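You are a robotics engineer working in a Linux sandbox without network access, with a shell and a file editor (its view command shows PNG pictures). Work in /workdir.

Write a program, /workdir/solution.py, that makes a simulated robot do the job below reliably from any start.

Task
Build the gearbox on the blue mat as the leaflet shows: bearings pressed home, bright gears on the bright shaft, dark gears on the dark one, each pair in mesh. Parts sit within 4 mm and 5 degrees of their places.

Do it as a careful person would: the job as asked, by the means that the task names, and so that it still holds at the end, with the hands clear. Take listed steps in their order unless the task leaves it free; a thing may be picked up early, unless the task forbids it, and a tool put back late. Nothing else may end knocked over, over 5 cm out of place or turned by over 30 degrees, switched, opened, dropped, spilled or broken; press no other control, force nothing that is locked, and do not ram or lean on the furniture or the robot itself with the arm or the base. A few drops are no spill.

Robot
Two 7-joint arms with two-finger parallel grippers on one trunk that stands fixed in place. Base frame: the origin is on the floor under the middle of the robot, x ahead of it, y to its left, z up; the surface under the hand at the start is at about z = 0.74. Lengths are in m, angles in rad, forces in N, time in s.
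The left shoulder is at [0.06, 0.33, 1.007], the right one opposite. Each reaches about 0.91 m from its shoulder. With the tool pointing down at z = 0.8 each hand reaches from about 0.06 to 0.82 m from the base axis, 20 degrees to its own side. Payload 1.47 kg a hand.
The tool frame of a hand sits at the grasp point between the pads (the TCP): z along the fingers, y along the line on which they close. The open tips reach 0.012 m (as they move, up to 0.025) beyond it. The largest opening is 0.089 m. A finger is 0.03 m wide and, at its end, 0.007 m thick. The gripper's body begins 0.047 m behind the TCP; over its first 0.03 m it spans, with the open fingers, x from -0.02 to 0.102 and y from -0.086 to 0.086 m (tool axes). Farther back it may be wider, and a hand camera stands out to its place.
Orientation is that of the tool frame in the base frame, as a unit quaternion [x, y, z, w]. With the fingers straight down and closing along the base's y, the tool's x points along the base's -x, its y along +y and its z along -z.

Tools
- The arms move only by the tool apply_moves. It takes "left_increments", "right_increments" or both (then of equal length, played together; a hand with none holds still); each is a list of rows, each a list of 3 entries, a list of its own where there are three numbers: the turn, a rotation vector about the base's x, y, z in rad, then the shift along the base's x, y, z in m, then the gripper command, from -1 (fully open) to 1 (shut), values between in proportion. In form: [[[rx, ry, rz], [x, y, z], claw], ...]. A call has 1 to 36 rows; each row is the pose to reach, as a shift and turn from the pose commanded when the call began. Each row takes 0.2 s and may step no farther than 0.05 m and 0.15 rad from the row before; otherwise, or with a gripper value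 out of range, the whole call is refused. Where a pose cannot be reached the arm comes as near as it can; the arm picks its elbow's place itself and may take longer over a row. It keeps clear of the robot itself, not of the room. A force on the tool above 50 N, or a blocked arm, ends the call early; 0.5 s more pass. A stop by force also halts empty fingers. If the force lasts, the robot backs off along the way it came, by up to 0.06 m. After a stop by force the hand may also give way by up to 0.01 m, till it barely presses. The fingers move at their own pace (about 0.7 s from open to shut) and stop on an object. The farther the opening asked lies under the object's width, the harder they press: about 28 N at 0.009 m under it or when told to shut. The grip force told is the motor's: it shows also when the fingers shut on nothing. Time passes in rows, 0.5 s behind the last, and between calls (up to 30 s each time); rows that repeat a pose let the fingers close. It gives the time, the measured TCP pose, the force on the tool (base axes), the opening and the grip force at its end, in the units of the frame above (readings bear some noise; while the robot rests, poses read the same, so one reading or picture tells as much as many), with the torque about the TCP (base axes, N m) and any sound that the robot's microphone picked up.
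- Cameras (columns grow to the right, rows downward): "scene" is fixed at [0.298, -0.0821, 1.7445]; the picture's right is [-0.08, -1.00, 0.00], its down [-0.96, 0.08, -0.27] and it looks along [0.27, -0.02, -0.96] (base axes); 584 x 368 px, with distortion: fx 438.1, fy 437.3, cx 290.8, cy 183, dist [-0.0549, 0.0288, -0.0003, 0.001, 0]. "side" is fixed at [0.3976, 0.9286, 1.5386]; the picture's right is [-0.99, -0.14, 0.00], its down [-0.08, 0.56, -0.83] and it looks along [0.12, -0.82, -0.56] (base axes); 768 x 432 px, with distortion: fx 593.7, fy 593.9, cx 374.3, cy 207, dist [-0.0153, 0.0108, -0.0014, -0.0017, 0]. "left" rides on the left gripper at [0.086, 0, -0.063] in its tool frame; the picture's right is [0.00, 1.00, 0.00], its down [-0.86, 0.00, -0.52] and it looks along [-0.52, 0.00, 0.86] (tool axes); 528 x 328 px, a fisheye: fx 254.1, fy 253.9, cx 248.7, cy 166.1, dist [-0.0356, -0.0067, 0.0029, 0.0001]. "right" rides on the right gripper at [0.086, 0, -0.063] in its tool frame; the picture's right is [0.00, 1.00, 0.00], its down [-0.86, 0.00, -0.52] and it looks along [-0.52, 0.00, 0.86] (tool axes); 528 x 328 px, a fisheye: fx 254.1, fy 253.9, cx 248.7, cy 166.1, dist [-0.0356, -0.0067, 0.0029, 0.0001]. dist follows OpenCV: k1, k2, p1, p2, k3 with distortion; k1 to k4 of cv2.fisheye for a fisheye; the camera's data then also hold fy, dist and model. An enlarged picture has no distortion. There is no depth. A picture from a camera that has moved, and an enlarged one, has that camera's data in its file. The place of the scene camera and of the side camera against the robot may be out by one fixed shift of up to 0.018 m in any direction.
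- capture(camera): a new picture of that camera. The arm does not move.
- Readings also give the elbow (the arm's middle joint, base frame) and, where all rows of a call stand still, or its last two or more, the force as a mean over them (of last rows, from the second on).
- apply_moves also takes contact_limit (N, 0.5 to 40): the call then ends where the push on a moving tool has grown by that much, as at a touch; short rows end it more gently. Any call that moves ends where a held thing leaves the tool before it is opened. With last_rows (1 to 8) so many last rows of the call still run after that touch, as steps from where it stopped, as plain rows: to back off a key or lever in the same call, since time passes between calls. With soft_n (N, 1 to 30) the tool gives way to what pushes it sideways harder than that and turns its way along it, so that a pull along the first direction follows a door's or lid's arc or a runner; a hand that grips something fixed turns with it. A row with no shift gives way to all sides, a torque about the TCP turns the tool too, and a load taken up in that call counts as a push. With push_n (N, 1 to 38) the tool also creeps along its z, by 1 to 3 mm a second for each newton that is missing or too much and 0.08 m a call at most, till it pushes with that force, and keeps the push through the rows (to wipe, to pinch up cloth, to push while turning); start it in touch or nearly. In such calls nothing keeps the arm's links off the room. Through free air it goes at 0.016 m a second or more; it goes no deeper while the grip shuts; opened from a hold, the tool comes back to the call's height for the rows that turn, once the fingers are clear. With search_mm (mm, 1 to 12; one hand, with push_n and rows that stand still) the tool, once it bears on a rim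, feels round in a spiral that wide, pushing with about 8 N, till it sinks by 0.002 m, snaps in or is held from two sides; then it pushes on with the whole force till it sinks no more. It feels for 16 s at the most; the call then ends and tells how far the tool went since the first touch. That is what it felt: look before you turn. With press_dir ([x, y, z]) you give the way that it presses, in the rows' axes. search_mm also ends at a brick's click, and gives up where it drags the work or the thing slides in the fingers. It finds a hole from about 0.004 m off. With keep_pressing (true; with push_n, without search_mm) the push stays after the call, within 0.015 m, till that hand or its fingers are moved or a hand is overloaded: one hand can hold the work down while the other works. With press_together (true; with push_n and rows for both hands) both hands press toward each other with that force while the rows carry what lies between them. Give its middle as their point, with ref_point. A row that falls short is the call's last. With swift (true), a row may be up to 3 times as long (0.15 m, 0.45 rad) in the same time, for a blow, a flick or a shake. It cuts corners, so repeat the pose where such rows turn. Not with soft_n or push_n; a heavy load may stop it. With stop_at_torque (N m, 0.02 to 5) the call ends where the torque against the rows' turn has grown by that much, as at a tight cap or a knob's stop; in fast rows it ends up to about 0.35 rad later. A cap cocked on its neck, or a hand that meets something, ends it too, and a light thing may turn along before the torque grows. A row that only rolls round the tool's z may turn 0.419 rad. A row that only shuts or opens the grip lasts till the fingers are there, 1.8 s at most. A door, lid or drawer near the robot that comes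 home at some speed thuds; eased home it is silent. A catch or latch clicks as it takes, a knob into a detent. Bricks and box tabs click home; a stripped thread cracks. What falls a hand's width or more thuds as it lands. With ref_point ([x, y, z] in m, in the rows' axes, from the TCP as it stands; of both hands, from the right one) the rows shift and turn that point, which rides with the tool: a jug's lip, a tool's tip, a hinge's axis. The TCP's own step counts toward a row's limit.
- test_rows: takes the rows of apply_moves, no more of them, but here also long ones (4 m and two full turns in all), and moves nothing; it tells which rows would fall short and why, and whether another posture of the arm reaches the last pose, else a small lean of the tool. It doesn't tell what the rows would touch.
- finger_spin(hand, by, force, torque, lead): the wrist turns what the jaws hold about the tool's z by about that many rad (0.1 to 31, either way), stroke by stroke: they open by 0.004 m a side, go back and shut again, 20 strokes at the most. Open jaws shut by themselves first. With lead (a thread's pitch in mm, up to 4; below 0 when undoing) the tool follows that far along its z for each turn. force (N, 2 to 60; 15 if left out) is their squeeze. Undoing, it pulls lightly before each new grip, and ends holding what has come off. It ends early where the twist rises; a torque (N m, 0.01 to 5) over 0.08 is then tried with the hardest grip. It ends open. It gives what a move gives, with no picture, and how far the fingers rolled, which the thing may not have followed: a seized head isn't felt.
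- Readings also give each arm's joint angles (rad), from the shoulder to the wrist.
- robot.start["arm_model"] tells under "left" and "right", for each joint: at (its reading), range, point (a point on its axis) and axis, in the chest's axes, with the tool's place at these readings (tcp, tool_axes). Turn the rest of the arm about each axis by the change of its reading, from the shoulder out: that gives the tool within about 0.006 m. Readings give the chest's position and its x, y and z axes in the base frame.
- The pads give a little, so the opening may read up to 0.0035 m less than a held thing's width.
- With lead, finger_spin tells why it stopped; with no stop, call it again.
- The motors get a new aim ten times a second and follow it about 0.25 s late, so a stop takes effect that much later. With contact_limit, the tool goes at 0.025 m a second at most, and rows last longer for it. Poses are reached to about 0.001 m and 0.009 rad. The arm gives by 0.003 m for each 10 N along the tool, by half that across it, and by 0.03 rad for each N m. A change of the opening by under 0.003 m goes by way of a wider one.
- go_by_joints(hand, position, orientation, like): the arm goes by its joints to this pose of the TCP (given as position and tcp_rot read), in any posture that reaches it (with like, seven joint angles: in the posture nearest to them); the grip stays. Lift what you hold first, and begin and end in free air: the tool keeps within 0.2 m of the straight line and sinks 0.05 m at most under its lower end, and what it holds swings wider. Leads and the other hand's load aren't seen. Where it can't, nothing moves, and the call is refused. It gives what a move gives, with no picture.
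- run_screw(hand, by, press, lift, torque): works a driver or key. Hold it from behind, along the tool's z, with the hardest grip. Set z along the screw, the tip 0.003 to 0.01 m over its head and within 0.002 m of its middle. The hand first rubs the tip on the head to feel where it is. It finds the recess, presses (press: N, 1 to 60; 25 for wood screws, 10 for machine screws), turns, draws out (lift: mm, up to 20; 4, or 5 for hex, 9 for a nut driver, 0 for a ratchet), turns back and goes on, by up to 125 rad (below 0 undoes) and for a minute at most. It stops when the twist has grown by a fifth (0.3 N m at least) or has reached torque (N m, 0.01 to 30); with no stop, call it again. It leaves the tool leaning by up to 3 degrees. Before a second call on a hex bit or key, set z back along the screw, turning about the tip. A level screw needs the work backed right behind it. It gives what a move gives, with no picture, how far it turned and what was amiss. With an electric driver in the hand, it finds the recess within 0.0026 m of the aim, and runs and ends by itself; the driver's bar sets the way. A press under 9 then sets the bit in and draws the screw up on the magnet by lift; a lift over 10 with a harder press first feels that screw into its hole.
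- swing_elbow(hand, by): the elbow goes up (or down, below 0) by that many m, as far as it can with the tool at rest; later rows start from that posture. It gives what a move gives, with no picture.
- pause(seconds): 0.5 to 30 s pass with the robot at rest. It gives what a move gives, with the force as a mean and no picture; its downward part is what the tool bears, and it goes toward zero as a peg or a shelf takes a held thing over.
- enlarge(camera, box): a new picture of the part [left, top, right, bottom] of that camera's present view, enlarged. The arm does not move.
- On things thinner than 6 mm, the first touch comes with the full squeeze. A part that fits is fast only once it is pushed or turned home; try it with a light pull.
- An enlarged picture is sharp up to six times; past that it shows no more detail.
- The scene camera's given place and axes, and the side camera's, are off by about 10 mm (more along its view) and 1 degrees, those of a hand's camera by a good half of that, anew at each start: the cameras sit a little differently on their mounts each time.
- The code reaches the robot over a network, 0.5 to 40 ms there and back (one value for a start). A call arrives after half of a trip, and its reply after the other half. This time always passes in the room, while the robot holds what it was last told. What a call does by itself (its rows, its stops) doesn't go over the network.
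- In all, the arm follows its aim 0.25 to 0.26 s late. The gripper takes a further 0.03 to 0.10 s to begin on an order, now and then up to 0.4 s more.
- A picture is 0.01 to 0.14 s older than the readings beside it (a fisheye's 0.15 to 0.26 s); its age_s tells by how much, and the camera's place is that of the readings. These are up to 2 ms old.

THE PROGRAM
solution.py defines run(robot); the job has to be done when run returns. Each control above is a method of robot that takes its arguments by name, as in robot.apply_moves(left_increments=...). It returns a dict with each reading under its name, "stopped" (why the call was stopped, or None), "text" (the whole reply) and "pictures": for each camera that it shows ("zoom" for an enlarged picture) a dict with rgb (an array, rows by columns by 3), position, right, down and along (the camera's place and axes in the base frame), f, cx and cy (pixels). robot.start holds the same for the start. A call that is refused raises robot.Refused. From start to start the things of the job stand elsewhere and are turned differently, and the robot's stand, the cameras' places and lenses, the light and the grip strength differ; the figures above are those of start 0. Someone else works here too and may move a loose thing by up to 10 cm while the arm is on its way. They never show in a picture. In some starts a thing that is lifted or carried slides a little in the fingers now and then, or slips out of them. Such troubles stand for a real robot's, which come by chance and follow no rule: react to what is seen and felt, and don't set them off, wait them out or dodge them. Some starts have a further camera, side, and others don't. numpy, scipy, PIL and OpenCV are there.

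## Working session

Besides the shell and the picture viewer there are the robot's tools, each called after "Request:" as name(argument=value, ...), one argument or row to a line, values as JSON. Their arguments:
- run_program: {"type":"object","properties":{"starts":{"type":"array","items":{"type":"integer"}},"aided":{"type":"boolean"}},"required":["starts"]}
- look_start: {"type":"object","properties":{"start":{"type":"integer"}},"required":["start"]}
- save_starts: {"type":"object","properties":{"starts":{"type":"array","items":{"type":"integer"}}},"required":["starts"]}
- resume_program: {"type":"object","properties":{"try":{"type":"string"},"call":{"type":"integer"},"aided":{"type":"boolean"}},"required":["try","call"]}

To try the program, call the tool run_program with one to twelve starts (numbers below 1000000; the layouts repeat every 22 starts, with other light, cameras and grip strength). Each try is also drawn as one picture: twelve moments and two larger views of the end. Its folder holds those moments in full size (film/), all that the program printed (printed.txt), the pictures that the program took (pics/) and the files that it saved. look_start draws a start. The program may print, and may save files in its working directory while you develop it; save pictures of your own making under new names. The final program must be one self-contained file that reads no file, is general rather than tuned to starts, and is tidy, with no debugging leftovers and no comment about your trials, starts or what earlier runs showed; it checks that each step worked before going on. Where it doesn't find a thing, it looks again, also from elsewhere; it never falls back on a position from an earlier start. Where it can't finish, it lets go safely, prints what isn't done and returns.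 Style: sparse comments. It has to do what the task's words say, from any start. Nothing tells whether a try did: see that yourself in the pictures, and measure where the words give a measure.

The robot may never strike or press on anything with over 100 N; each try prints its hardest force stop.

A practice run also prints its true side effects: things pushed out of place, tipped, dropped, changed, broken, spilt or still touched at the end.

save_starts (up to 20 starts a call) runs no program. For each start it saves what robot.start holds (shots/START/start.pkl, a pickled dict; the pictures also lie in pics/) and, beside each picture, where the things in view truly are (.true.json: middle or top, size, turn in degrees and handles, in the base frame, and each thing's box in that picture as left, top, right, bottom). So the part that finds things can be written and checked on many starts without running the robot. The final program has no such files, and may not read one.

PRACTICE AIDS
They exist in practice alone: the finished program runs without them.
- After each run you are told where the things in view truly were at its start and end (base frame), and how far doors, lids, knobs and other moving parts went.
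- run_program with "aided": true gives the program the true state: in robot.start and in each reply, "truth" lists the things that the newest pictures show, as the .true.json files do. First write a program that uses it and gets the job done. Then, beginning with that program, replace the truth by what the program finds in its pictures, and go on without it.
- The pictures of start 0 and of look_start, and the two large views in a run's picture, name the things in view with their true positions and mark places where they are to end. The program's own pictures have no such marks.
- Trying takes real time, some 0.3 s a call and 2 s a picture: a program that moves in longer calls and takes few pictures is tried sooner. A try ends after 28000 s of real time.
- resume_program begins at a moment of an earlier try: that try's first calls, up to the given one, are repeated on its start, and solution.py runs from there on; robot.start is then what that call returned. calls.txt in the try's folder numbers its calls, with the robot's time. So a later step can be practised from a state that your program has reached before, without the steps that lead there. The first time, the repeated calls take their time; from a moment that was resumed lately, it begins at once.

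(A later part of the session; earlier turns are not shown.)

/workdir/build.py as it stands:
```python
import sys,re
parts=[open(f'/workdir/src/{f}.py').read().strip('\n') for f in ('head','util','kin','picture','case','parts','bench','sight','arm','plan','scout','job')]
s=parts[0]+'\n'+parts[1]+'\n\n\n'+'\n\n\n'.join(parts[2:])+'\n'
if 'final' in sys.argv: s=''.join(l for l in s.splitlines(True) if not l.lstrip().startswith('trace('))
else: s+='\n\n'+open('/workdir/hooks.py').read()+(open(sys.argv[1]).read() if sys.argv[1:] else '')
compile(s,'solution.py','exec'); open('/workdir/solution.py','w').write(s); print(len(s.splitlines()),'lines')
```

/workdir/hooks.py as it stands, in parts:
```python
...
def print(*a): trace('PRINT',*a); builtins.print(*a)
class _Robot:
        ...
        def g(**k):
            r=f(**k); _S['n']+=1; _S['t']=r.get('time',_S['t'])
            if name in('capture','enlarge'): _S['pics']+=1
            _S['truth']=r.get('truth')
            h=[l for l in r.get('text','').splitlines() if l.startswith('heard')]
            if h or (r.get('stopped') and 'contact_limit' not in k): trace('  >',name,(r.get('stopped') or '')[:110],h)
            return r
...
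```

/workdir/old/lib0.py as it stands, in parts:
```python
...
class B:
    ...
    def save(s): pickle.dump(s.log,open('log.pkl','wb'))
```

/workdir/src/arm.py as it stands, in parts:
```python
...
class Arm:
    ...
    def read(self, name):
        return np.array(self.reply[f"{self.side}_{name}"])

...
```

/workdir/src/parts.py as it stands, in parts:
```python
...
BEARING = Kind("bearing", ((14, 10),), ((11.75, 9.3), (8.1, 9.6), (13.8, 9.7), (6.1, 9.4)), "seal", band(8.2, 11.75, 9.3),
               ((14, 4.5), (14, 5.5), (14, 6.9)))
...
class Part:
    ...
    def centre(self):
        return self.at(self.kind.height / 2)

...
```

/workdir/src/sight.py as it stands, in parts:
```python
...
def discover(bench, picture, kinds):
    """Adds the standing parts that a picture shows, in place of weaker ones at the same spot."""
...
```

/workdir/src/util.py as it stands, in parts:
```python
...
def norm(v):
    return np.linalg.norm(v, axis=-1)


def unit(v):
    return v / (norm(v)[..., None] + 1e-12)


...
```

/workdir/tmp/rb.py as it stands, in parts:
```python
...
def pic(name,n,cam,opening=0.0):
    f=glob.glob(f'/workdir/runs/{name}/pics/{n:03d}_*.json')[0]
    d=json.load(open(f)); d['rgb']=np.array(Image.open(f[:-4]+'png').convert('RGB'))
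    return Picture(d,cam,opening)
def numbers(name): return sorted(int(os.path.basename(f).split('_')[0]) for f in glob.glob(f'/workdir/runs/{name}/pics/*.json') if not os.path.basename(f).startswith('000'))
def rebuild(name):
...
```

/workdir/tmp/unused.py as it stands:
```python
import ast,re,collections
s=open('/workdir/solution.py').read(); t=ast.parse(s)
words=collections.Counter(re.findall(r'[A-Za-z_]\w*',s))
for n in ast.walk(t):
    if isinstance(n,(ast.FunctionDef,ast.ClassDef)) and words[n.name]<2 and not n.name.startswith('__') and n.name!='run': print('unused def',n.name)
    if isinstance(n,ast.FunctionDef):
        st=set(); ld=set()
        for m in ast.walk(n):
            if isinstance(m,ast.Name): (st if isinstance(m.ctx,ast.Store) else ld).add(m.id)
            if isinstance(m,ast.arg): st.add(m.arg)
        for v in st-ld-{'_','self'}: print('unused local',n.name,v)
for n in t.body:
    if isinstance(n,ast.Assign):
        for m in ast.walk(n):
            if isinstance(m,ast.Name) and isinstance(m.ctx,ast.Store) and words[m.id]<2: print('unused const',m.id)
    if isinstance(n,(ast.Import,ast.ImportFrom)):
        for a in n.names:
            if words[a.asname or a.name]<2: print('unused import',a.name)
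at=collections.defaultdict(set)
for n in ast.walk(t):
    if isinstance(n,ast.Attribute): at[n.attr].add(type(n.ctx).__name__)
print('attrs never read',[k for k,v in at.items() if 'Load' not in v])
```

View /workdir/tmp/cp.png

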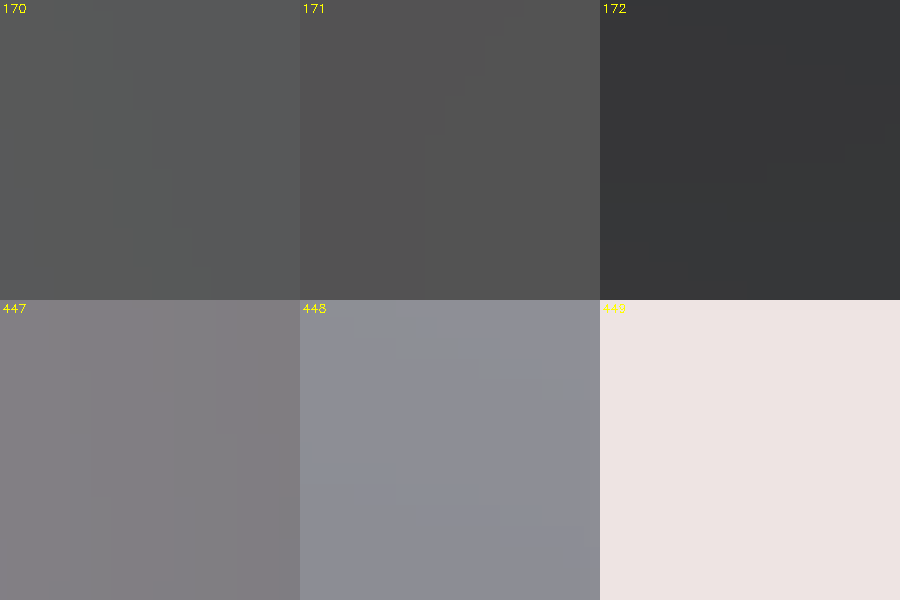

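```bash
cd /workdir; python build.py final; awk 'length>140{print FILENAME": "FNR": "length}' solution.py; python tmp/unused.py; sed -n '/    def turn_over/,/    def secure_bearings/p' solution.py; grep -n "trace\|open(\|pickle" solution.py | grep -v "set_opening\|openness"
```

```text
2357 lines
attrs never read []
    def turn_over(self, part):
        """Takes a bearing out and lays it on its other face, by way of its edge."""
        for on_edge in (False, True, False):
            plan = plan_move(self.right, part, self.bench.rests(part, on_edge), 0.003, 16.0, self.failed_at(part), either_end=False)
            if plan is None:
                raise Trouble("there is no room to turn it over")
            if self.bench.in_case(part.centre):  # it stands so little proud that the finger tips go right down to the floor
                plan.pick.position = plan.pick.position - 0.0012 * UP
            self.pick(plan)
            self.put_down(self.right, plan.place, on_edge)
            laid = self.bench.loose[-1]
            part = self.examine(laid)
            if part is None or part.score < 0.2:
                self.lose(laid)
                raise Trouble("it rolled away")
            part = self.bench.loose[-1] = part.flipped() if not part.upright and part.axis @ laid.axis > 0 else part

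    def seat(self, step):
        """Makes sure that a part which has been let go sits at its place, pressing it where needed."""
        home = self.home(step)
        for presses in range(4):
            part, self.let_go = self.seated_part(step), None
            if part is None:
                self.lose(home)
                raise Trouble("it is not at its place")
            down = part.foot[2] - home.foot[2] < 0.0025
            if down and (step.kind is not BEARING or self.right.heard.count("snap") > self.snaps or (presses > 1 and not self.turns_left)):
                return
            if presses < 3:
                self.let_go = part
                self.press(part)
        if not down:
            self.bench.loose.append(replace(part, sights=((0.6, part.foot + UP),) * 2))
            raise Trouble("it does not sit down")
        self.turns_left, self.let_go = self.turns_left - 1, home
        self.turn_over(home)
        raise Trouble("it did not snap in, and has been turned over")

    def secure_bearings(self):
```

```bash
cd /workdir; cp solution.py final_1405.py
```

```text
(no output)
```

Request:
run_program(
  starts=[3317,3319,3320,3321,3301,3303,3307,3308,3313,3314],
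)

```text
start 3317: the program ran to its end; ended at 356 s after 268 calls; force stops 0; side effects: none; picture: runs/046_start3317/film.png
truly, at the start (base frame, m): long bright shaft middle [0.717, -0.294, 0.796], turned -85.0 degrees; dark shaft middle [0.721, -0.34, 0.791], turned -85.0 degrees; short yellow-plated spindle middle [0.421, -0.287, 0.771], turned 31.0 degrees; shift drum middle [0.614, -0.488, 0.782], turned -81.0 degrees; bronze thrust collar middle [0.42, -0.232, 0.744], turned -124.0 degrees; hollow dowel middle [0.702, -0.236, 0.75], turned 129.0 degrees; bronze thrust collar middle [0.588, -0.352, 0.744], turned -103.0 degrees; hollow dowel middle [0.783, -0.395, 0.75], turned 130.0 degrees; bright red-ringed gear middle [0.607, -0.263, 0.746], turned 132.0 degrees; dark red-ringed gear middle [0.444, 0.004, 0.746], turned -2.0 degrees; bright yellow-ringed gear middle [0.654, 0.098, 0.746], turned 100.0 degrees; dark yellow-ringed gear middle [0.571, 0.033, 0.746], turned 100.0 degrees; bright green-ringed gear middle [0.683, 0.02, 0.746], turned -100.0 degrees; dark green-ringed gear middle [0.719, 0.104, 0.746], turned 68.0 degrees; bright blue-ringed gear middle [0.454, 0.087, 0.746], turned 132.0 degrees; dark blue-ringed gear middle [0.464, 0.178, 0.746], turned -54.0 degrees
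truly, at the end (base frame, m): long bright shaft middle [0.717, -0.294, 0.796], turned -85.0 degrees; dark shaft middle [0.721, -0.34, 0.791], turned -85.0 degrees; short yellow-plated spindle middle [0.421, -0.287, 0.771], turned 31.0 degrees; shift drum middle [0.614, -0.488, 0.782], turned -81.0 degrees; bronze thrust collar middle [0.42, -0.232, 0.744], turned -124.0 degrees; hollow dowel middle [0.702, -0.236, 0.75], turned 129.0 degrees; bronze thrust collar middle [0.588, -0.352, 0.744], turned -103.0 degrees; hollow dowel middle [0.783, -0.395, 0.75], turned 130.0 degrees; bright red-ringed gear middle [0.607, -0.263, 0.746], turned 132.0 degrees; dark red-ringed gear middle [0.444, 0.004, 0.746], turned -2.0 degrees; bright yellow-ringed gear middle [0.654, 0.098, 0.746], turned 100.0 degrees; dark yellow-ringed gear middle [0.571, 0.033, 0.746], turned 100.0 degrees; bright green-ringed gear middle [0.683, 0.02, 0.746], turned -100.0 degrees; dark green-ringed gear middle [0.719, 0.104, 0.746], turned 68.0 degrees; bright blue-ringed gear middle [0.454, 0.087, 0.746], turned 132.0 degrees; dark blue-ringed gear middle [0.464, 0.178, 0.746], turned -54.0 degrees
The bearing: the fingers did not close on it.
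The bearing: there is no room to take hold of it.
The bearing: it did not stay where it was seen.
The bearing: it did not stay where it was seen.
The bearing: it did not stay where it was seen.
The bearing: it did not stay where it was seen.
The bearing: it did not stay where it was seen.
The bearing: it did not stay where it was seen.
The bearing: it did not stay where it was seen.
The bearing: it did not stay where it was seen.
The bearing: it did not stay where it was seen.
The bearing: it did not stay where it was seen.
The bearing: it did not stay where it was seen.
The bearing: it did not stay where it was seen.
The bearing: it did not stay where it was seen.
The bearing: it did not stay where it was seen.
The bearing: it did not stay where it was seen.
The bearing: it did not stay where it was seen.
Stopped: the bearing could not be fitted. Not fitted: bearing, bright shaft, dark shaft, spindle, bright red gear, dark red gear, kick pinion, bright yellow gear, dark yellow gear, bright green gear, dark green gear, bright blue gear, dark blue gear, collar, collar, shift drum, dowel, dowel.

start 3319: the program ran to its end; ended at 1032 s after 639 calls; force stops 0; side effects: none; picture: runs/046_start3319/film.png
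truly, at the start (base frame, m): long bright shaft middle [0.765, -0.33, 0.796], turned -84.0 degrees; dark shaft middle [0.77, -0.375, 0.791], turned -84.0 degrees; short yellow-plated spindle middle [0.638, -0.327, 0.771], turned 126.0 degrees; shift drum middle [0.548, -0.37, 0.782], turned 80.0 degrees; bronze thrust collar middle [0.6, -0.475, 0.744], turned -1.0 degrees; hollow dowel middle [0.788, -0.528, 0.75], turned -151.0 degrees; bronze thrust collar middle [0.664, -0.504, 0.744], turned 89.0 degrees; hollow dowel middle [0.414, -0.291, 0.75], turned -93.0 degrees; bright red-ringed gear middle [0.739, 0.107, 0.746], turned -148.0 degrees; dark red-ringed gear middle [0.4, 0.025, 0.746], turned 167.0 degrees; bright yellow-ringed gear middle [0.51, -0.184, 0.746], turned 69.0 degrees; dark yellow-ringed gear middle [0.67, 0.076, 0.746], turned -80.0 degrees; bright green-ringed gear middle [0.56, 0.085, 0.746], turned 4.0 degrees; dark green-ringed gear middle [0.658, -0.013, 0.746], turned 125.0 degrees; bright blue-ringed gear middle [0.754, -0.166, 0.746], turned -20.0 degrees; dark blue-ringed gear middle [0.487, -0.079, 0.746], turned 98.0 degrees
truly, at the end (base frame, m): long bright shaft middle [0.654, -0.18, 0.813], turned -83.0 degrees; dark shaft middle [0.654, -0.219, 0.808], turned -77.0 degrees; short yellow-plated spindle middle [0.681, -0.258, 0.793], turned 133.0 degrees; shift drum middle [0.704, -0.195, 0.804], turned 95.0 degrees; bronze thrust collar middle [0.654, -0.18, 0.837], turned -1.0 degrees; hollow dowel middle [0.611, -0.153, 0.801], turned -150.0 degrees; bronze thrust collar middle [0.654, -0.219, 0.837], turned 87.0 degrees; hollow dowel middle [0.709, -0.28, 0.795], turned 84.0 degrees; bright red-ringed gear middle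 [0.654, -0.179, 0.791], turned 114.0 degrees; dark red-ringed gear middle [0.654, -0.219, 0.791], turned 161.0 degrees; bright yellow-ringed gear middle [0.654, -0.18, 0.803], turned 77.0 degrees; dark yellow-ringed gear middle [0.654, -0.22, 0.803], turned -20.0 degrees; bright green-ringed gear middle [0.654, -0.18, 0.815], turned -3.0 degrees; dark green-ringed gear middle [0.654, -0.219, 0.815], turned 102.0 degrees; bright blue-ringed gear middle [0.655, -0.18, 0.827], turned 7.0 degrees; dark blue-ringed gear middle [0.654, -0.219, 0.827], turned 143.0 degrees
The dowel: the right arm was stopped on its way: stopped (right hand): the held thing left the tool; the commanded pose is now the measured one.
The dowel: it is not at its place.
The gearbox is built.

start 3320: the program ran to its end; ended at 1030 s after 594 calls; force stops 0; side effects: none; picture: runs/046_start3320/film.png
truly, at the start (base frame, m): long bright shaft middle [0.715, -0.313, 0.796], turned -90.0 degrees; dark shaft middle [0.715, -0.359, 0.791], turned -90.0 degrees; short yellow-plated spindle middle [0.607, -0.302, 0.771], turned 54.0 degrees; shift drum middle [0.544, -0.327, 0.782], turned 121.0 degrees; bronze thrust collar middle [0.337, -0.299, 0.744], turned -158.0 degrees; hollow dowel middle [0.606, -0.251, 0.75], turned -90.0 degrees; bronze thrust collar middle [0.886, -0.412, 0.744], turned 14.0 degrees; hollow dowel middle [0.752, -0.488, 0.75], turned -145.0 degrees; bright red-ringed gear middle [0.73, 0.194, 0.746], turned -117.0 degrees; dark red-ringed gear middle [0.46, 0.066, 0.746], turned 23.0 degrees; bright yellow-ringed gear middle [0.794, 0.198, 0.746], turned -144.0 degrees; dark yellow-ringed gear middle [0.5, -0.133, 0.746], turned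 -117.0 degrees; bright green-ringed gear middle [0.539, 0.183, 0.746], turned 56.0 degrees; dark green-ringed gear middle [0.617, 0.116, 0.746], turned -151.0 degrees; bright blue-ringed gear middle [0.552, 0.016, 0.746], turned -123.0 degrees; dark blue-ringed gear middle [0.667, 0.041, 0.746], turned -111.0 degrees
truly, at the end (base frame, m): long bright shaft middle [0.604, -0.13, 0.813], turned -89.0 degrees; dark shaft middle [0.604, -0.17, 0.808], turned -87.0 degrees; short yellow-plated spindle middle [0.632, -0.208, 0.793], turned 55.0 degrees; shift drum middle [0.654, -0.145, 0.804], turned 83.0 degrees; bronze thrust collar middle [0.604, -0.13, 0.837], turned -158.0 degrees; hollow dowel middle [0.563, -0.106, 0.795], turned -102.0 degrees; bronze thrust collar middle [0.604, -0.169, 0.837], turned -83.0 degrees; hollow dowel middle [0.659, -0.23, 0.795], turned 27.0 degrees; bright red-ringed gear middle [0.604, -0.13, 0.791], turned -106.0 degrees; dark red-ringed gear middle [0.604, -0.169, 0.791], turned 33.0 degrees; bright yellow-ringed gear middle [0.604, -0.13, 0.803], turned -129.0 degrees; dark yellow-ringed gear middle [0.604, -0.169, 0.803], turned -78.0 degrees; bright green-ringed gear middle [0.604, -0.13, 0.815], turned 49.0 degrees; dark green-ringed gear middle [0.604, -0.169, 0.815], turned 148.0 degrees; bright blue-ringed gear middle [0.604, -0.13, 0.827], turned -128.0 degrees; dark blue-ringed gear middle [0.604, -0.17, 0.827], turned -167.0 degrees
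The gearbox is built.

start 3321: the program ran to its end; ended at 1130 s after 615 calls; force stops 0; side effects: none; picture: runs/046_start3321/film.png
truly, at the start (base frame, m): long bright shaft middle [0.715, -0.313, 0.796], turned -90.0 degrees; dark shaft middle [0.715, -0.359, 0.791], turned -90.0 degrees; short yellow-plated spindle middle [0.827, -0.38, 0.771], turned 12.0 degrees; shift drum middle [0.546, -0.332, 0.782], turned -81.0 degrees; bronze thrust collar middle [0.708, -0.245, 0.744], turned -151.0 degrees; hollow dowel middle [0.886, -0.421, 0.75], turned 95.0 degrees; bronze thrust collar middle [0.48, -0.399, 0.744], turned 143.0 degrees; hollow dowel middle [0.823, -0.437, 0.75], turned -47.0 degrees; bright red-ringed gear middle [0.636, 0.051, 0.746], turned -80.0 degrees; dark red-ringed gear middle [0.525, 0.195, 0.746], turned -90.0 degrees; bright yellow-ringed gear middle [0.446, 0.025, 0.746], turned 167.0 degrees; dark yellow-ringed gear middle [0.542, 0.044, 0.746], turned 87.0 degrees; bright green-ringed gear middle [0.319, 0.156, 0.746], turned -145.0 degrees; dark green-ringed gear middle [0.632, 0.112, 0.746], turned -100.0 degrees; bright blue-ringed gear middle [0.448, -0.234, 0.746], turned -107.0 degrees; dark blue-ringed gear middle [0.713, 0.077, 0.746], turned 136.0 degrees
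truly, at the end (base frame, m): long bright shaft middle [0.604, -0.13, 0.813], turned -90.0 degrees; dark shaft middle [0.604, -0.169, 0.808], turned -82.0 degrees; short yellow-plated spindle middle [0.632, -0.208, 0.793], turned 42.0 degrees; shift drum middle [0.654, -0.145, 0.804], turned -20.0 degrees; bronze thrust collar middle [0.604, -0.13, 0.837], turned -150.0 degrees; hollow dowel middle [0.659, -0.23, 0.795], turned -136.0 degrees; bronze thrust collar middle [0.604, -0.169, 0.837], turned 143.0 degrees; hollow dowel middle [0.563, -0.106, 0.795], turned 7.0 degrees; bright red-ringed gear middle [0.604, -0.13, 0.791], turned -86.0 degrees; dark red-ringed gear middle [0.604, -0.169, 0.791], turned -91.0 degrees; bright yellow-ringed gear middle [0.604, -0.13, 0.803], turned 117.0 degrees; dark yellow-ringed gear middle [0.605, -0.169, 0.803], turned 49.0 degrees; bright green-ringed gear middle [0.604, -0.13, 0.815], turned -158.0 degrees; dark green-ringed gear middle [0.604, -0.17, 0.815], turned -175.0 degrees; bright blue-ringed gear middle [0.604, -0.13, 0.827], turned -149.0 degrees; dark blue-ringed gear middle [0.604, -0.169, 0.827], turned -143.0 degrees
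The dark red gear: it slipped in the fingers.
The kick pinion: the right arm was stopped on its way: stopped (right hand): the held thing left the tool; the commanded pose is now the measured one.
The gearbox is built.

start 3301: the program ran to its end; ended at 879 s after 552 calls; force stops 0; side effects: none; picture: runs/046_start3301/film.png
truly, at the start (base frame, m): long bright shaft middle [0.715, -0.333, 0.796], turned -97.0 degrees; dark shaft middle [0.71, -0.379, 0.791], turned -97.0 degrees; short yellow-plated spindle middle [0.655, -0.412, 0.781], turned -178.0 degrees; shift drum middle [0.481, -0.377, 0.782], turned -75.0 degrees; bronze thrust collar middle [0.522, -0.323, 0.744], turned -173.0 degrees; bronze thrust collar middle [0.702, -0.238, 0.744], turned -39.0 degrees; hollow dowel middle [0.436, -0.266, 0.75], turned 107.0 degrees; bright red-ringed gear middle [0.619, 0.03, 0.746], turned 168.0 degrees; dark red-ringed gear middle [0.638, 0.141, 0.746], turned -94.0 degrees; bright yellow-ringed gear middle [0.42, 0.069, 0.746], turned 17.0 degrees; dark yellow-ringed gear middle [0.685, 0.051, 0.746], turned 175.0 degrees; bright green-ringed gear middle [0.732, 0.228, 0.746], turned -85.0 degrees; dark green-ringed gear middle [0.451, -0.17, 0.746], turned 72.0 degrees; bright blue-ringed gear middle [0.404, -0.007, 0.746], turned -12.0 degrees; dark blue-ringed gear middle [0.543, 0.075, 0.746], turned -87.0 degrees; white-ringed kick pinion middle [0.885, 0.173, 0.746], turned 24.0 degrees
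truly, at the end (base frame, m): long bright shaft middle [0.604, -0.13, 0.813], turned -99.0 degrees; dark shaft middle [0.604, -0.169, 0.808], turned -99.0 degrees; short yellow-plated spindle middle [0.631, -0.209, 0.793], turned -173.0 degrees; shift drum middle [0.654, -0.145, 0.804], turned -75.0 degrees; bronze thrust collar middle [0.604, -0.17, 0.837], turned -173.0 degrees; hollow dowel middle [0.563, -0.106, 0.795], turned -99.0 degrees; bronze thrust collar middle [0.604, -0.13, 0.837], turned -39.0 degrees; hollow dowel middle [0.659, -0.23, 0.795], turned 108.0 degrees; bright red-ringed gear middle [0.604, -0.13, 0.791], turned 154.0 degrees; dark red-ringed gear middle [0.604, -0.169, 0.791], turned -63.0 degrees; bright yellow-ringed gear middle [0.604, -0.13, 0.803], turned 14.0 degrees; dark yellow-ringed gear middle [0.604, -0.169, 0.803], turned -155.0 degrees; bright green-ringed gear middle [0.604, -0.13, 0.815], turned -60.0 degrees; dark green-ringed gear middle [0.604, -0.169, 0.815], turned 133.0 degrees; bright blue-ringed gear middle [0.604, -0.13, 0.827], turned -6.0 degrees; dark blue-ringed gear middle [0.604, -0.17, 0.827], turned -65.0 degrees
The gearbox is built.

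start 3303: the program ran to its end; ended at 979 s after 569 calls; force stops 0; side effects: none; picture: runs/046_start3303/film.png
truly, at the start (base frame, m): long bright shaft middle [0.773, -0.248, 0.796], turned -90.0 degrees; dark shaft middle [0.773, -0.294, 0.791], turned -90.0 degrees; short yellow-plated spindle middle [0.515, -0.39, 0.771], turned 167.0 degrees; shift drum middle [0.643, -0.399, 0.782], turned -3.0 degrees; bronze thrust collar middle [0.59, -0.251, 0.744], turned 116.0 degrees; hollow dowel middle [0.667, -0.341, 0.75], turned 138.0 degrees; bronze thrust collar middle [0.662, -0.245, 0.744], turned 9.0 degrees; hollow dowel middle [0.386, -0.158, 0.75], turned 178.0 degrees; bright red-ringed gear middle [0.726, 0.135, 0.746], turned -51.0 degrees; dark red-ringed gear middle [0.491, 0.171, 0.746], turned -8.0 degrees; bright yellow-ringed gear middle [0.758, 0.06, 0.746], turned 104.0 degrees; dark yellow-ringed gear middle [0.874, 0.205, 0.746], turned -7.0 degrees; bright green-ringed gear middle [0.618, 0.167, 0.746], turned 171.0 degrees; dark green-ringed gear middle [0.573, 0.084, 0.746], turned -154.0 degrees; bright blue-ringed gear middle [0.486, -0.136, 0.746], turned 33.0 degrees; dark blue-ringed gear middle [0.653, 0.079, 0.746], turned -32.0 degrees
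truly, at the end (base frame, m): long bright shaft middle [0.654, -0.08, 0.813], turned -90.0 degrees; dark shaft middle [0.654, -0.119, 0.808], turned -90.0 degrees; short yellow-plated spindle middle [0.682, -0.158, 0.793], turned -164.0 degrees; shift drum middle [0.704, -0.095, 0.804], turned 71.0 degrees; bronze thrust collar middle [0.654, -0.119, 0.837], turned 117.0 degrees; hollow dowel middle [0.709, -0.18, 0.795], turned 145.0 degrees; bronze thrust collar middle [0.654, -0.08, 0.837], turned 8.0 degrees; hollow dowel middle [0.613, -0.056, 0.795], turned -137.0 degrees; bright red-ringed gear middle [0.654, -0.08, 0.791], turned -157.0 degrees; dark red-ringed gear middle [0.654, -0.119, 0.791], turned -39.0 degrees; bright yellow-ringed gear middle [0.654, -0.08, 0.803], turned -161.0 degrees; dark yellow-ringed gear middle [0.654, -0.119, 0.803], turned -7.0 degrees; bright green-ringed gear middle [0.654, -0.08, 0.815], turned -150.0 degrees; dark green-ringed gear middle [0.654, -0.119, 0.815], turned -169.0 degrees; bright blue-ringed gear middle [0.654, -0.08, 0.827], turned -6.0 degrees; dark blue-ringed gear middle [0.654, -0.119, 0.827], turned -25.0 degrees
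The bearing: the fingers did not close on it.
The bright yellow gear: the right arm was stopped on its way: stopped (right hand): the held thing left the tool; the commanded pose is now the measured one.
The gearbox is built.

start 3307: the program ran to its end; ended at 995 s after 586 calls; force stops 0; side effects: none; picture: runs/046_start3307/film.png
truly, at the start (base frame, m): long bright shaft middle [0.721, -0.239, 0.796], turned -88.0 degrees; dark shaft middle [0.723, -0.285, 0.791], turned -88.0 degrees; short yellow-plated spindle middle [0.476, -0.324, 0.771], turned -77.0 degrees; shift drum middle [0.706, -0.45, 0.782], turned 137.0 degrees; bronze thrust collar middle [0.515, -0.204, 0.744], turned 132.0 degrees; hollow dowel middle [0.553, -0.423, 0.75], turned 173.0 degrees; bronze thrust collar middle [0.471, -0.247, 0.744], turned 102.0 degrees; hollow dowel middle [0.591, -0.205, 0.75], turned 70.0 degrees; bright red-ringed gear middle [0.748, 0.196, 0.746], turned 102.0 degrees; dark red-ringed gear middle [0.403, 0.085, 0.746], turned -90.0 degrees; bright yellow-ringed gear middle [0.428, 0.195, 0.746], turned 41.0 degrees; dark yellow-ringed gear middle [0.572, 0.151, 0.746], turned -170.0 degrees; bright green-ringed gear middle [0.726, 0.278, 0.746], turned 28.0 degrees; dark green-ringed gear middle [0.466, -0.028, 0.746], turned 45.0 degrees; bright blue-ringed gear middle [0.668, 0.141, 0.746], turned -149.0 degrees; dark blue-ringed gear middle [0.586, 0.078, 0.746], turned -123.0 degrees
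truly, at the end (base frame, m): long bright shaft middle [0.604, -0.08, 0.813], turned -87.0 degrees; dark shaft middle [0.604, -0.12, 0.808], turned -88.0 degrees; short yellow-plated spindle middle [0.631, -0.159, 0.793], turned -78.0 degrees; shift drum middle [0.654, -0.095, 0.804], turned -13.0 degrees; bronze thrust collar middle [0.604, -0.08, 0.837], turned 131.0 degrees; hollow dowel middle [0.659, -0.18, 0.795], turned -165.0 degrees; bronze thrust collar middle [0.604, -0.12, 0.837], turned 116.0 degrees; hollow dowel middle [0.563, -0.056, 0.795], turned 40.0 degrees; bright red-ringed gear middle [0.604, -0.08, 0.791], turned 113.0 degrees; dark red-ringed gear middle [0.604, -0.12, 0.791], turned -61.0 degrees; bright yellow-ringed gear middle [0.604, -0.079, 0.803], turned 37.0 degrees; dark yellow-ringed gear middle [0.604, -0.119, 0.803], turned -170.0 degrees; bright green-ringed gear middle [0.604, -0.079, 0.815], turned 37.0 degrees; dark green-ringed gear middle [0.604, -0.12, 0.815], turned 82.0 degrees; bright blue-ringed gear middle [0.604, -0.08, 0.827], turned -111.0 degrees; dark blue-ringed gear middle [0.604, -0.12, 0.827], turned -153.0 degrees
The bearing: the fingers did not close on it.
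The gearbox is built.

start 3308: the program ran to its end; ended at 850 s after 535 calls; force stops 0; side effects: none; picture: runs/046_start3308/film.png
truly, at the start (base frame, m): long bright shaft middle [0.73, -0.264, 0.796], turned -100.0 degrees; dark shaft middle [0.722, -0.31, 0.791], turned -100.0 degrees; short yellow-plated spindle middle [0.581, -0.245, 0.771], turned 49.0 degrees; shift drum middle [0.505, -0.297, 0.782], turned -71.0 degrees; bronze thrust collar middle [0.364, -0.164, 0.744], turned -127.0 degrees; hollow dowel middle [0.61, -0.418, 0.75], turned -39.0 degrees; bronze thrust collar middle [0.536, -0.414, 0.744], turned 75.0 degrees; hollow dowel middle [0.695, -0.137, 0.75], turned -141.0 degrees; bright red-ringed gear middle [0.856, 0.137, 0.746], turned -68.0 degrees; dark red-ringed gear middle [0.384, 0.193, 0.746], turned -160.0 degrees; bright yellow-ringed gear middle [0.682, 0.009, 0.746], turned 169.0 degrees; dark yellow-ringed gear middle [0.437, -0.088, 0.746], turned 20.0 degrees; bright green-ringed gear middle [0.52, 0.022, 0.746], turned -179.0 degrees; dark green-ringed gear middle [0.53, -0.127, 0.746], turned 82.0 degrees; bright blue-ringed gear middle [0.596, 0.142, 0.746], turned -124.0 degrees; dark blue-ringed gear middle [0.394, 0.008, 0.746], turned 159.0 degrees
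truly, at the end (base frame, m): long bright shaft middle [0.604, -0.13, 0.813], turned -100.0 degrees; dark shaft middle [0.604, -0.17, 0.808], turned -101.0 degrees; short yellow-plated spindle middle [0.631, -0.208, 0.793], turned 54.0 degrees; shift drum middle [0.654, -0.145, 0.804], turned -131.0 degrees; bronze thrust collar middle [0.604, -0.13, 0.837], turned -126.0 degrees; hollow dowel middle [0.659, -0.23, 0.795], turned -38.0 degrees; bronze thrust collar middle [0.604, -0.17, 0.837], turned 74.0 degrees; hollow dowel middle [0.563, -0.106, 0.795], turned 60.0 degrees; bright red-ringed gear middle [0.604, -0.13, 0.791], turned 124.0 degrees; dark red-ringed gear middle [0.604, -0.17, 0.791], turned -154.0 degrees; bright yellow-ringed gear middle [0.604, -0.13, 0.803], turned 170.0 degrees; dark yellow-ringed gear middle [0.604, -0.17, 0.803], turned -40.0 degrees; bright green-ringed gear middle [0.604, -0.13, 0.815], turned 176.0 degrees; dark green-ringed gear middle [0.604, -0.17, 0.815], turned 14.0 degrees; bright blue-ringed gear middle [0.604, -0.13, 0.827], turned -147.0 degrees; dark blue-ringed gear middle [0.604, -0.17, 0.827], turned 108.0 degrees
The gearbox is built.

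start 3313: the program ran to its end; ended at 849 s after 520 calls; force stops 0; side effects: none; picture: runs/046_start3313/film.png
truly, at the start (base frame, m): long bright shaft middle [0.724, -0.339, 0.796], turned -88.0 degrees; dark shaft middle [0.726, -0.385, 0.791], turned -88.0 degrees; short yellow-plated spindle middle [0.625, -0.453, 0.771], turned 36.0 degrees; shift drum middle [0.456, -0.44, 0.782], turned -84.0 degrees; bronze thrust collar middle [0.828, -0.418, 0.744], turned -19.0 degrees; hollow dowel middle [0.62, -0.363, 0.75], turned -2.0 degrees; bronze thrust collar middle [0.596, -0.295, 0.744], turned -91.0 degrees; hollow dowel middle [0.495, -0.284, 0.75], turned 159.0 degrees; bright red-ringed gear middle [0.736, -0.23, 0.746], turned 103.0 degrees; dark red-ringed gear middle [0.315, 0.076, 0.746], turned 89.0 degrees; bright yellow-ringed gear middle [0.532, -0.135, 0.746], turned 114.0 degrees; dark yellow-ringed gear middle [0.618, 0.092, 0.746], turned 86.0 degrees; bright green-ringed gear middle [0.677, 0.198, 0.746], turned -17.0 degrees; dark green-ringed gear middle [0.513, 0.064, 0.746], turned 123.0 degrees; bright blue-ringed gear middle [0.421, 0.048, 0.746], turned 2.0 degrees; dark blue-ringed gear middle [0.695, 0.044, 0.746], turned -71.0 degrees
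truly, at the end (base frame, m): long bright shaft middle [0.604, -0.13, 0.813], turned -88.0 degrees; dark shaft middle [0.604, -0.17, 0.808], turned -82.0 degrees; short yellow-plated spindle middle [0.631, -0.209, 0.793], turned 13.0 degrees; shift drum middle [0.654, -0.145, 0.804], turned -126.0 degrees; bronze thrust collar middle [0.604, -0.169, 0.837], turned -20.0 degrees; hollow dowel middle [0.659, -0.23, 0.795], turned -7.0 degrees; bronze thrust collar middle [0.604, -0.13, 0.837], turned -90.0 degrees; hollow dowel middle [0.563, -0.106, 0.795], turned 159.0 degrees; bright red-ringed gear middle [0.604, -0.13, 0.791], turned 104.0 degrees; dark red-ringed gear middle [0.604, -0.17, 0.791], turned 96.0 degrees; bright yellow-ringed gear middle [0.604, -0.13, 0.803], turned 90.0 degrees; dark yellow-ringed gear middle [0.604, -0.17, 0.803], turned -166.0 degrees; bright green-ringed gear middle [0.604, -0.13, 0.815], turned -158.0 degrees; dark green-ringed gear middle [0.604, -0.17, 0.815], turned 78.0 degrees; bright blue-ringed gear middle [0.604, -0.13, 0.827], turned -1.0 degrees; dark blue-ringed gear middle [0.604, -0.17, 0.827], turned -3.0 degrees
The dark yellow gear: the fingers did not close on it.
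The bright green gear: the right arm was stopped on its way: stopped (right hand): the held thing left the tool; the commanded pose is now the measured one.
The gearbox is built.

start 3314: the program ran to its end; ended at 1388 s after 680 calls; force stops 0; side effects: none; picture: runs/046_start3314/film.png
truly, at the start (base frame, m): long bright shaft middle [0.703, -0.273, 0.796], turned -87.0 degrees; dark shaft middle [0.705, -0.319, 0.791], turned -87.0 degrees; short yellow-plated spindle middle [0.668, -0.422, 0.781], turned -165.0 degrees; shift drum middle [0.583, -0.267, 0.782], turned 179.0 degrees; bronze thrust collar middle [0.599, -0.336, 0.744], turned 90.0 degrees; hollow dowel middle [0.512, -0.103, 0.75], turned 18.0 degrees; bronze thrust collar middle [0.754, -0.48, 0.744], turned -113.0 degrees; hollow dowel middle [0.512, -0.242, 0.75], turned -144.0 degrees; bright red-ringed gear middle [0.697, 0.081, 0.746], turned -148.0 degrees; dark red-ringed gear middle [0.439, -0.052, 0.746], turned 115.0 degrees; bright yellow-ringed gear middle [0.717, 0.023, 0.746], turned -96.0 degrees; dark yellow-ringed gear middle [0.786, 0.23, 0.746], turned 107.0 degrees; bright green-ringed gear middle [0.559, 0.058, 0.746], turned 61.0 degrees; dark green-ringed gear middle [0.664, 0.22, 0.746], turned 78.0 degrees; bright blue-ringed gear middle [0.398, -0.146, 0.746], turned 153.0 degrees; dark blue-ringed gear middle [0.445, 0.124, 0.746], turned 171.0 degrees
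truly, at the end (base frame, m): long bright shaft middle [0.604, -0.13, 0.813], turned -88.0 degrees; dark shaft middle [0.604, -0.17, 0.808], turned -87.0 degrees; short yellow-plated spindle middle [0.631, -0.209, 0.793], turned -142.0 degrees; shift drum middle [0.654, -0.145, 0.804], turned -144.0 degrees; bronze thrust collar middle [0.604, -0.13, 0.837], turned 89.0 degrees; hollow dowel middle [0.571, -0.138, 0.745], turned 116.0 degrees; bronze thrust collar middle [0.603, -0.17, 0.837], turned -123.0 degrees; hollow dowel middle [0.563, -0.106, 0.795], turned -144.0 degrees; bright red-ringed gear middle [0.604, -0.13, 0.791], turned -122.0 degrees; dark red-ringed gear middle [0.604, -0.169, 0.791], turned 74.0 degrees; bright yellow-ringed gear middle [0.604, -0.13, 0.803], turned -50.0 degrees; dark yellow-ringed gear middle [0.604, -0.169, 0.803], turned 137.0 degrees; bright green-ringed gear middle [0.604, -0.13, 0.815], turned 65.0 degrees; dark green-ringed gear middle [0.604, -0.17, 0.815], turned 176.0 degrees; bright blue-ringed gear middle [0.604, -0.13, 0.827], turned 177.0 degrees; dark blue-ringed gear middle [0.604, -0.17, 0.827], turned 97.0 degrees
The bearing: it slipped in the fingers.
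The bearing: the fingers did not close on it.
The dark red gear: the right arm was stopped on its way: stopped (right hand): the held thing left the tool; the commanded pose is now the measured one.
The dowel: it was not found.
The dowel: it was not found.
Stopped: the dowel could not be fitted. Not fitted: dowel.
```

```bash
cd /workdir; cat tmp/rb.py | head -24; ls runs/046_start3317/pics | grep png | wc -l; cut -c1-100 runs/046_start3317/calls.txt | sed -n 60,125p | awk '{printf "%s %s %s | ", $1,$2,$4} END{print ""}'; ls runs/046_start3317/pics | grep png | tr '\n' ' '
```

```text
import sys; sys.path.insert(0,'/workdir')
exec(open('/workdir/off.py').read())
import os
def pic(name,n,cam,opening=0.0):
    f=glob.glob(f'/workdir/runs/{name}/pics/{n:03d}_*.json')[0]
    d=json.load(open(f)); d['rgb']=np.array(Image.open(f[:-4]+'png').convert('RGB'))
    return Picture(d,cam,opening)
def numbers(name): return sorted(int(os.path.basename(f).split('_')[0]) for f in glob.glob(f'/workdir/runs/{name}/pics/*.json') if not os.path.basename(f).startswith('000'))
def rebuild(name):
    cam=Camera(); B=Bench(); N=numbers(name); cache=f'/workdir/tmp/rb_{name}.pkl'
    if os.path.exists(cache):
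        cam.mount,cam.grey,fr=pickle.load(open(cache,'rb')); B.case,B.mat,B.leaflet,B.rack=[Frame(x) for x in fr]; B.surveyed=True; return B,cam
    over=[pic(name,n,cam) for n in N[:2]]
    best=max((locate([p],rim_outline(),np.array([0.62,-0.1,TABLE]),0.4,0.002,around(90)) for p in over),key=lambda f:f[0])
    B.set_case(best[1]); ps=[pic(name,n,cam) for n in N[2:6]]
    case,fits=calibrate(ps,B.case); print(fits); B.set_case(case)
    B.mat=settle(over,mat_outline(),B.mat,(6,4,2)); B.leaflet=settle(over,leaflet_outline(),B.leaflet,(8,5,3,2))
    _,rack=locate(over,rack_outline(),B.mat.pose,0.4,0.002,around(90)); B.rack=settle(over,rack_outline(),rack,(2,1.5))
    B.rack=settle([pic(name,N[6],cam)],rack_outline(),B.rack,(6,3,2)); B.surveyed=True
    pickle.dump((cam.mount,cam.grey,[f.pose for f in(B.case,B.mat,B.leaflet,B.rack)]),open(cache,'wb'))
    return B,cam
class FakeRobot:
    Refused=RuntimeError
    def __init__(s,n): s.start=dict(pickle.load(open(f'/workdir/shots/{n%22}/start.pkl','rb')))
126
60 125.2 apply_moves | 61 125.9 go_by_joints | 62 126.2 enlarge | 63 128.8 apply_moves | 64 130.7 apply_moves | 65 133.6 apply_moves | 66 133.9 enlarge | 67 136.7 go_by_joints | 68 137.0 enlarge | 69 141.9 apply_moves | 70 145.3 go_by_joints | 71 145.6 enlarge | 72 148.3 apply_moves | 73 149.2 apply_moves | 74 150.1 apply_moves | 75 152.6 apply_moves | 76 156.0 go_by_joints | 77 156.3 enlarge | 78 159.1 go_by_joints | 79 159.3 enlarge | 80 161.4 go_by_joints | 81 161.7 enlarge | 82 163.5 go_by_joints | 83 163.8 enlarge | 84 165.5 go_by_joints | 85 165.8 enlarge | 86 167.8 go_by_joints | 87 168.1 enlarge | 88 170.3 go_by_joints | 89 170.6 enlarge | 90 172.6 go_by_joints | 91 172.9 enlarge | 92 174.9 go_by_joints | 93 175.2 enlarge | 94 176.9 go_by_joints | 95 177.2 enlarge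 | 96 179.0 go_by_joints | 97 179.3 enlarge | 98 180.9 go_by_joints | 99 181.2 enlarge | 100 182.9 go_by_joints | 101 183.2 enlarge | 102 185.0 go_by_joints | 103 185.3 enlarge | 104 187.0 go_by_joints | 105 187.3 enlarge | 106 188.9 go_by_joints | 107 189.2 enlarge | 108 191.3 go_by_joints | 109 191.6 enlarge | 110 193.3 go_by_joints | 111 193.6 enlarge | 112 195.3 go_by_joints | 113 195.6 enlarge | 114 197.2 go_by_joints | 115 197.6 enlarge | 116 199.6 go_by_joints | 117 199.9 enlarge | 118 202.0 go_by_joints | 119 202.3 enlarge | 120 204.1 go_by_joints | 121 204.3 enlarge | 122 206.0 go_by_joints | 123 206.3 enlarge | 124 208.0 go_by_joints | 125 208.3 enlarge | 
000_left.png 000_right.png 000_scene.png 000_side.png 005_right.png 009_right.png 012_zoom.png 014_zoom.png 017_zoom.png 020_zoom.png 022_zoom.png 026_zoom.png 028_zoom.png 033_zoom.png 036_zoom.png 040_zoom.png 043_zoom.png 047_zoom.png 049_zoom.png 052_zoom.png 054_zoom.png 058_zoom.png 061_zoom.png 069_zoom.png 071_zoom.png 076_zoom.png 079_zoom.png 084_zoom.png 087_zoom.png 091_zoom.png 098_zoom.png 100_zoom.png 102_zoom.png 104_zoom.png 107_zoom.png 109_zoom.png 111_zoom.png 113_zoom.png 116_zoom.png 118_zoom.png 120_zoom.png 122_zoom.png 124_zoom.png 127_zoom.png 129_zoom.png 131_zoom.png 133_zoom.png 135_zoom.png 138_zoom.png 140_zoom.png 142_zoom.png 144_zoom.png 146_zoom.png 149_zoom.png 151_zoom.png 153_zoom.png 155_zoom.png 157_zoom.png 159_zoom.png 162_zoom.png 164_zoom.png 166_zoom.png 168_zoom.png 170_zoom.png 172_zoom.png 174_zoom.png 177_zoom.png 179_zoom.png 181_zoom.png 183_zoom.png 185_zoom.png 188_zoom.png 190_zoom.png 192_zoom.png 194_zoom.png 196_zoom.png 198_zoom.png 201_zoom.png 203_zoom.png 205_zoom.png 207_zoom.png 209_zoom.png 211_zoom.png 213_zoom.png 216_zoom.png 218_zoom.png 220_zoom.png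 222_zoom.png 224_zoom.png 226_zoom.png 228_zoom.png 231_zoom.png 233_zoom.png 235_zoom.png 237_zoom.png 239_zoom.png 241_zoom.png 243_zoom.png 245_zoom.png 248_zoom.png 250_zoom.png 252_zoom.png 254_zoom.png 256_zoom.png 258_zoom.png 260_zoom.png 262_zoom.png 265_zoom.png 267_zoom.png 269_zoom.png 271_zoom.png 273_zoom.png 275_zoom.png 277_zoom.png 279_zoom.png 281_zoom.png 284_zoom.png 286_zoom.png 288_zoom.png 290_zoom.png 292_zoom.png 294_zoom.png 296_zoom.png 298_zoom.png 300_zoom.png 303_zoom.png 
```

View /workdir/runs/046_start3317/film.png

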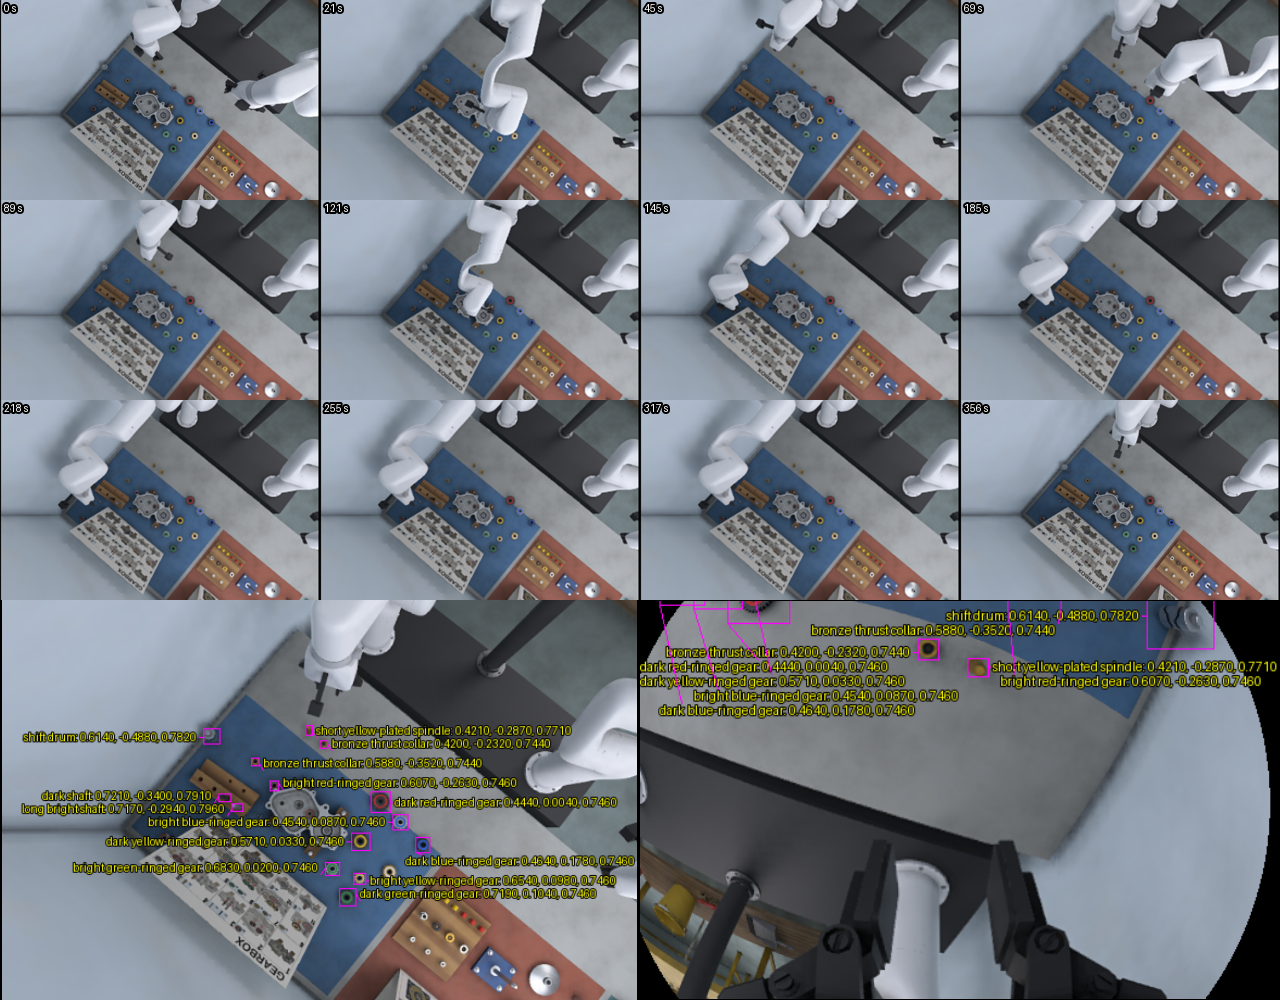

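```bash
cd /workdir; cat > tmp/sheet.py <<'EOF'
import sys,glob,os,cv2,numpy as np
from PIL import Image
r=sys.argv[1]; N=sorted(int(os.path.basename(f).split('_')[0]) for f in glob.glob(f'/workdir/runs/{r}/pics/*.png') if not os.path.basename(f).startswith('000'))
if '-' in sys.argv[2]: a,b=map(int,sys.argv[2].split('-')); N=[n for n in N if a<=n<=b]
else: N=list(map(int,sys.argv[2].split(',')))
w=int(sys.argv[3]) if sys.argv[3:] else 320; c=1280//w; ims=[]
for n in N:
    im=np.array(Image.open(glob.glob(f'/workdir/runs/{r}/pics/{n:03d}_*.png')[0]).convert('RGB').resize((w,w))); cv2.putText(im,str(n),(3,16),0,0.6,(255,255,0),2); ims.append(im)
while len(ims)%c: ims.append(ims[0]*0)
Image.fromarray(np.vstack([np.hstack(ims[i:i+c]) for i in range(0,len(ims),c)])).save('/workdir/tmp/sheet.png')
EOF
python tmp/sheet.py 046_start3317 87-124
cat > tmp/b17.py <<'EOF'
exec(open('/workdir/tmp/rb.py').read().split("if __name__")[0])
name='046_start3317'; B,cam=rebuild(name); print(B.case.pose,B.mat.pose,B.leaflet.pose)
for n in numbers(name)[6:42]:
    p=pic(name,n,cam); B.loose=[]
    try: discover(B,p,[BEARING])
    except Exception as e: print(n,'exc',e)
    print(n,'eye',p.eye*1e3,[(g.centre*1e3,round(g.score,2),round(float(norm(p.eye-g.centre)),2),round(float(unit(p.eye-g.centre)[2]),2)) for g in B.loose if g.centre[1]<-0.3])
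EOF
timeout 300 python tmp/b17.py
```

```text
[11 11 11 11]
[ 0.6  -0.13  0.74  0.  ] [ 0.71 -0.13  0.74  0.  ] [ 0.78 -0.13  0.74  0.01]
22 eye [ 706.53 -375.78 1132.21] [(array([ 841.06, -395.95,  745.19]), 0.88, 0.41, 0.94)]
26 eye [ 453.11 -414.3  1127.52] []
28 eye [ 500.13  132.02 1127.81] []
33 eye [ 622.12 -139.08 1080.81] []
36 eye [ 537.42  -12.52 1041.69] []
40 eye [ 478.78 -161.37 1042.18] []
43 eye [ 822.86  175.87 1127.81] []
47 eye [ 789.65 -393.84 1002.92] [(array([ 840.85, -395.32,  745.19]), 0.95, 0.26, 0.98)]
49 eye [ 692.55 -204.47 1034.39] [(array([ 841.16, -394.99,  745.19]), 0.86, 0.38, 0.77)]
52 eye [ 404.61 -214.65 1026.51] []
54 eye [ 451.31 -108.58  989.02] []
58 eye [512.02 -61.57 886.11] []
61 eye [511.72 -63.27 835.31] []
69 eye [570.06 -51.7  918.11] []
71 eye [570.46 -52.39 883.21] []
76 eye [570.66 -52.7  916.61] []
79 eye [568.76 -47.7  926.41] []
84 eye [567.76 -48.7  927.71] []
87 eye [ 848.56 -394.54  988.51] [(array([ 840.86, -395.44,  745.19]), 0.94, 0.24, 1.0)]
91 eye [ 732.08 -424.97  847.05] [(array([ 841.71, -395.99,  745.19]), 0.76, 0.15, 0.67)]
98 eye [ 848.47 -395.24  988.71] [(array([ 928.27, -408.39,  745.19]), 0.9, 0.26, 0.95)]
100 eye [ 839.57 -404.64 1058.11] [(array([ 928.26, -408.21,  745.19]), 0.86, 0.33, 0.96)]
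102 eye [ 839.57 -404.44 1057.81] [(array([ 928.69, -408.21,  745.19]), 0.85, 0.33, 0.96)]
104 eye [ 839.57 -404.44 1057.71] [(array([ 928.65, -408.2 ,  745.19]), 0.85, 0.32, 0.96)]
107 eye [ 839.57 -404.44 1057.71] [(array([ 928.65, -408.19,  745.19]), 0.86, 0.32, 0.96)]
109 eye [ 839.57 -404.44 1057.71] [(array([ 928.65, -408.18,  745.19]), 0.85, 0.32, 0.96)]
111 eye [ 839.57 -404.44 1057.81] [(array([ 928.69, -408.2 ,  745.19]), 0.85, 0.33, 0.96)]
113 eye [ 839.57 -404.44 1057.81] [(array([ 928.69, -408.2 ,  745.19]), 0.85, 0.33, 0.96)]
116 eye [ 839.57 -404.44 1057.71] [(array([ 928.66, -408.2 ,  745.19]), 0.85, 0.32, 0.96)]
118 eye [ 839.57 -404.44 1057.81] [(array([ 928.68, -408.19,  745.19]), 0.85, 0.33, 0.96)]
120 eye [ 839.57 -404.44 1057.81] [(array([ 928.69, -408.2 ,  745.19]), 0.85, 0.33, 0.96)]
122 eye [ 839.57 -404.44 1057.81] [(array([ 928.69, -408.2 ,  745.19]), 0.85, 0.33, 0.96)]
124 eye [ 839.57 -404.44 1057.81] [(array([ 928.68, -408.2 ,  745.19]), 0.85, 0.33, 0.96)]
127 eye [ 839.57 -404.44 1057.81] [(array([ 928.68, -408.2 ,  745.19]), 0.85, 0.33, 0.96)]
129 eye [ 839.57 -404.44 1057.81] [(array([ 928.69, -408.21,  745.19]), 0.85, 0.33, 0.96)]
131 eye [ 839.57 -404.44 1057.81] [(array([ 928.68, -408.21,  745.19]), 0.85, 0.33, 0.96)]
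```

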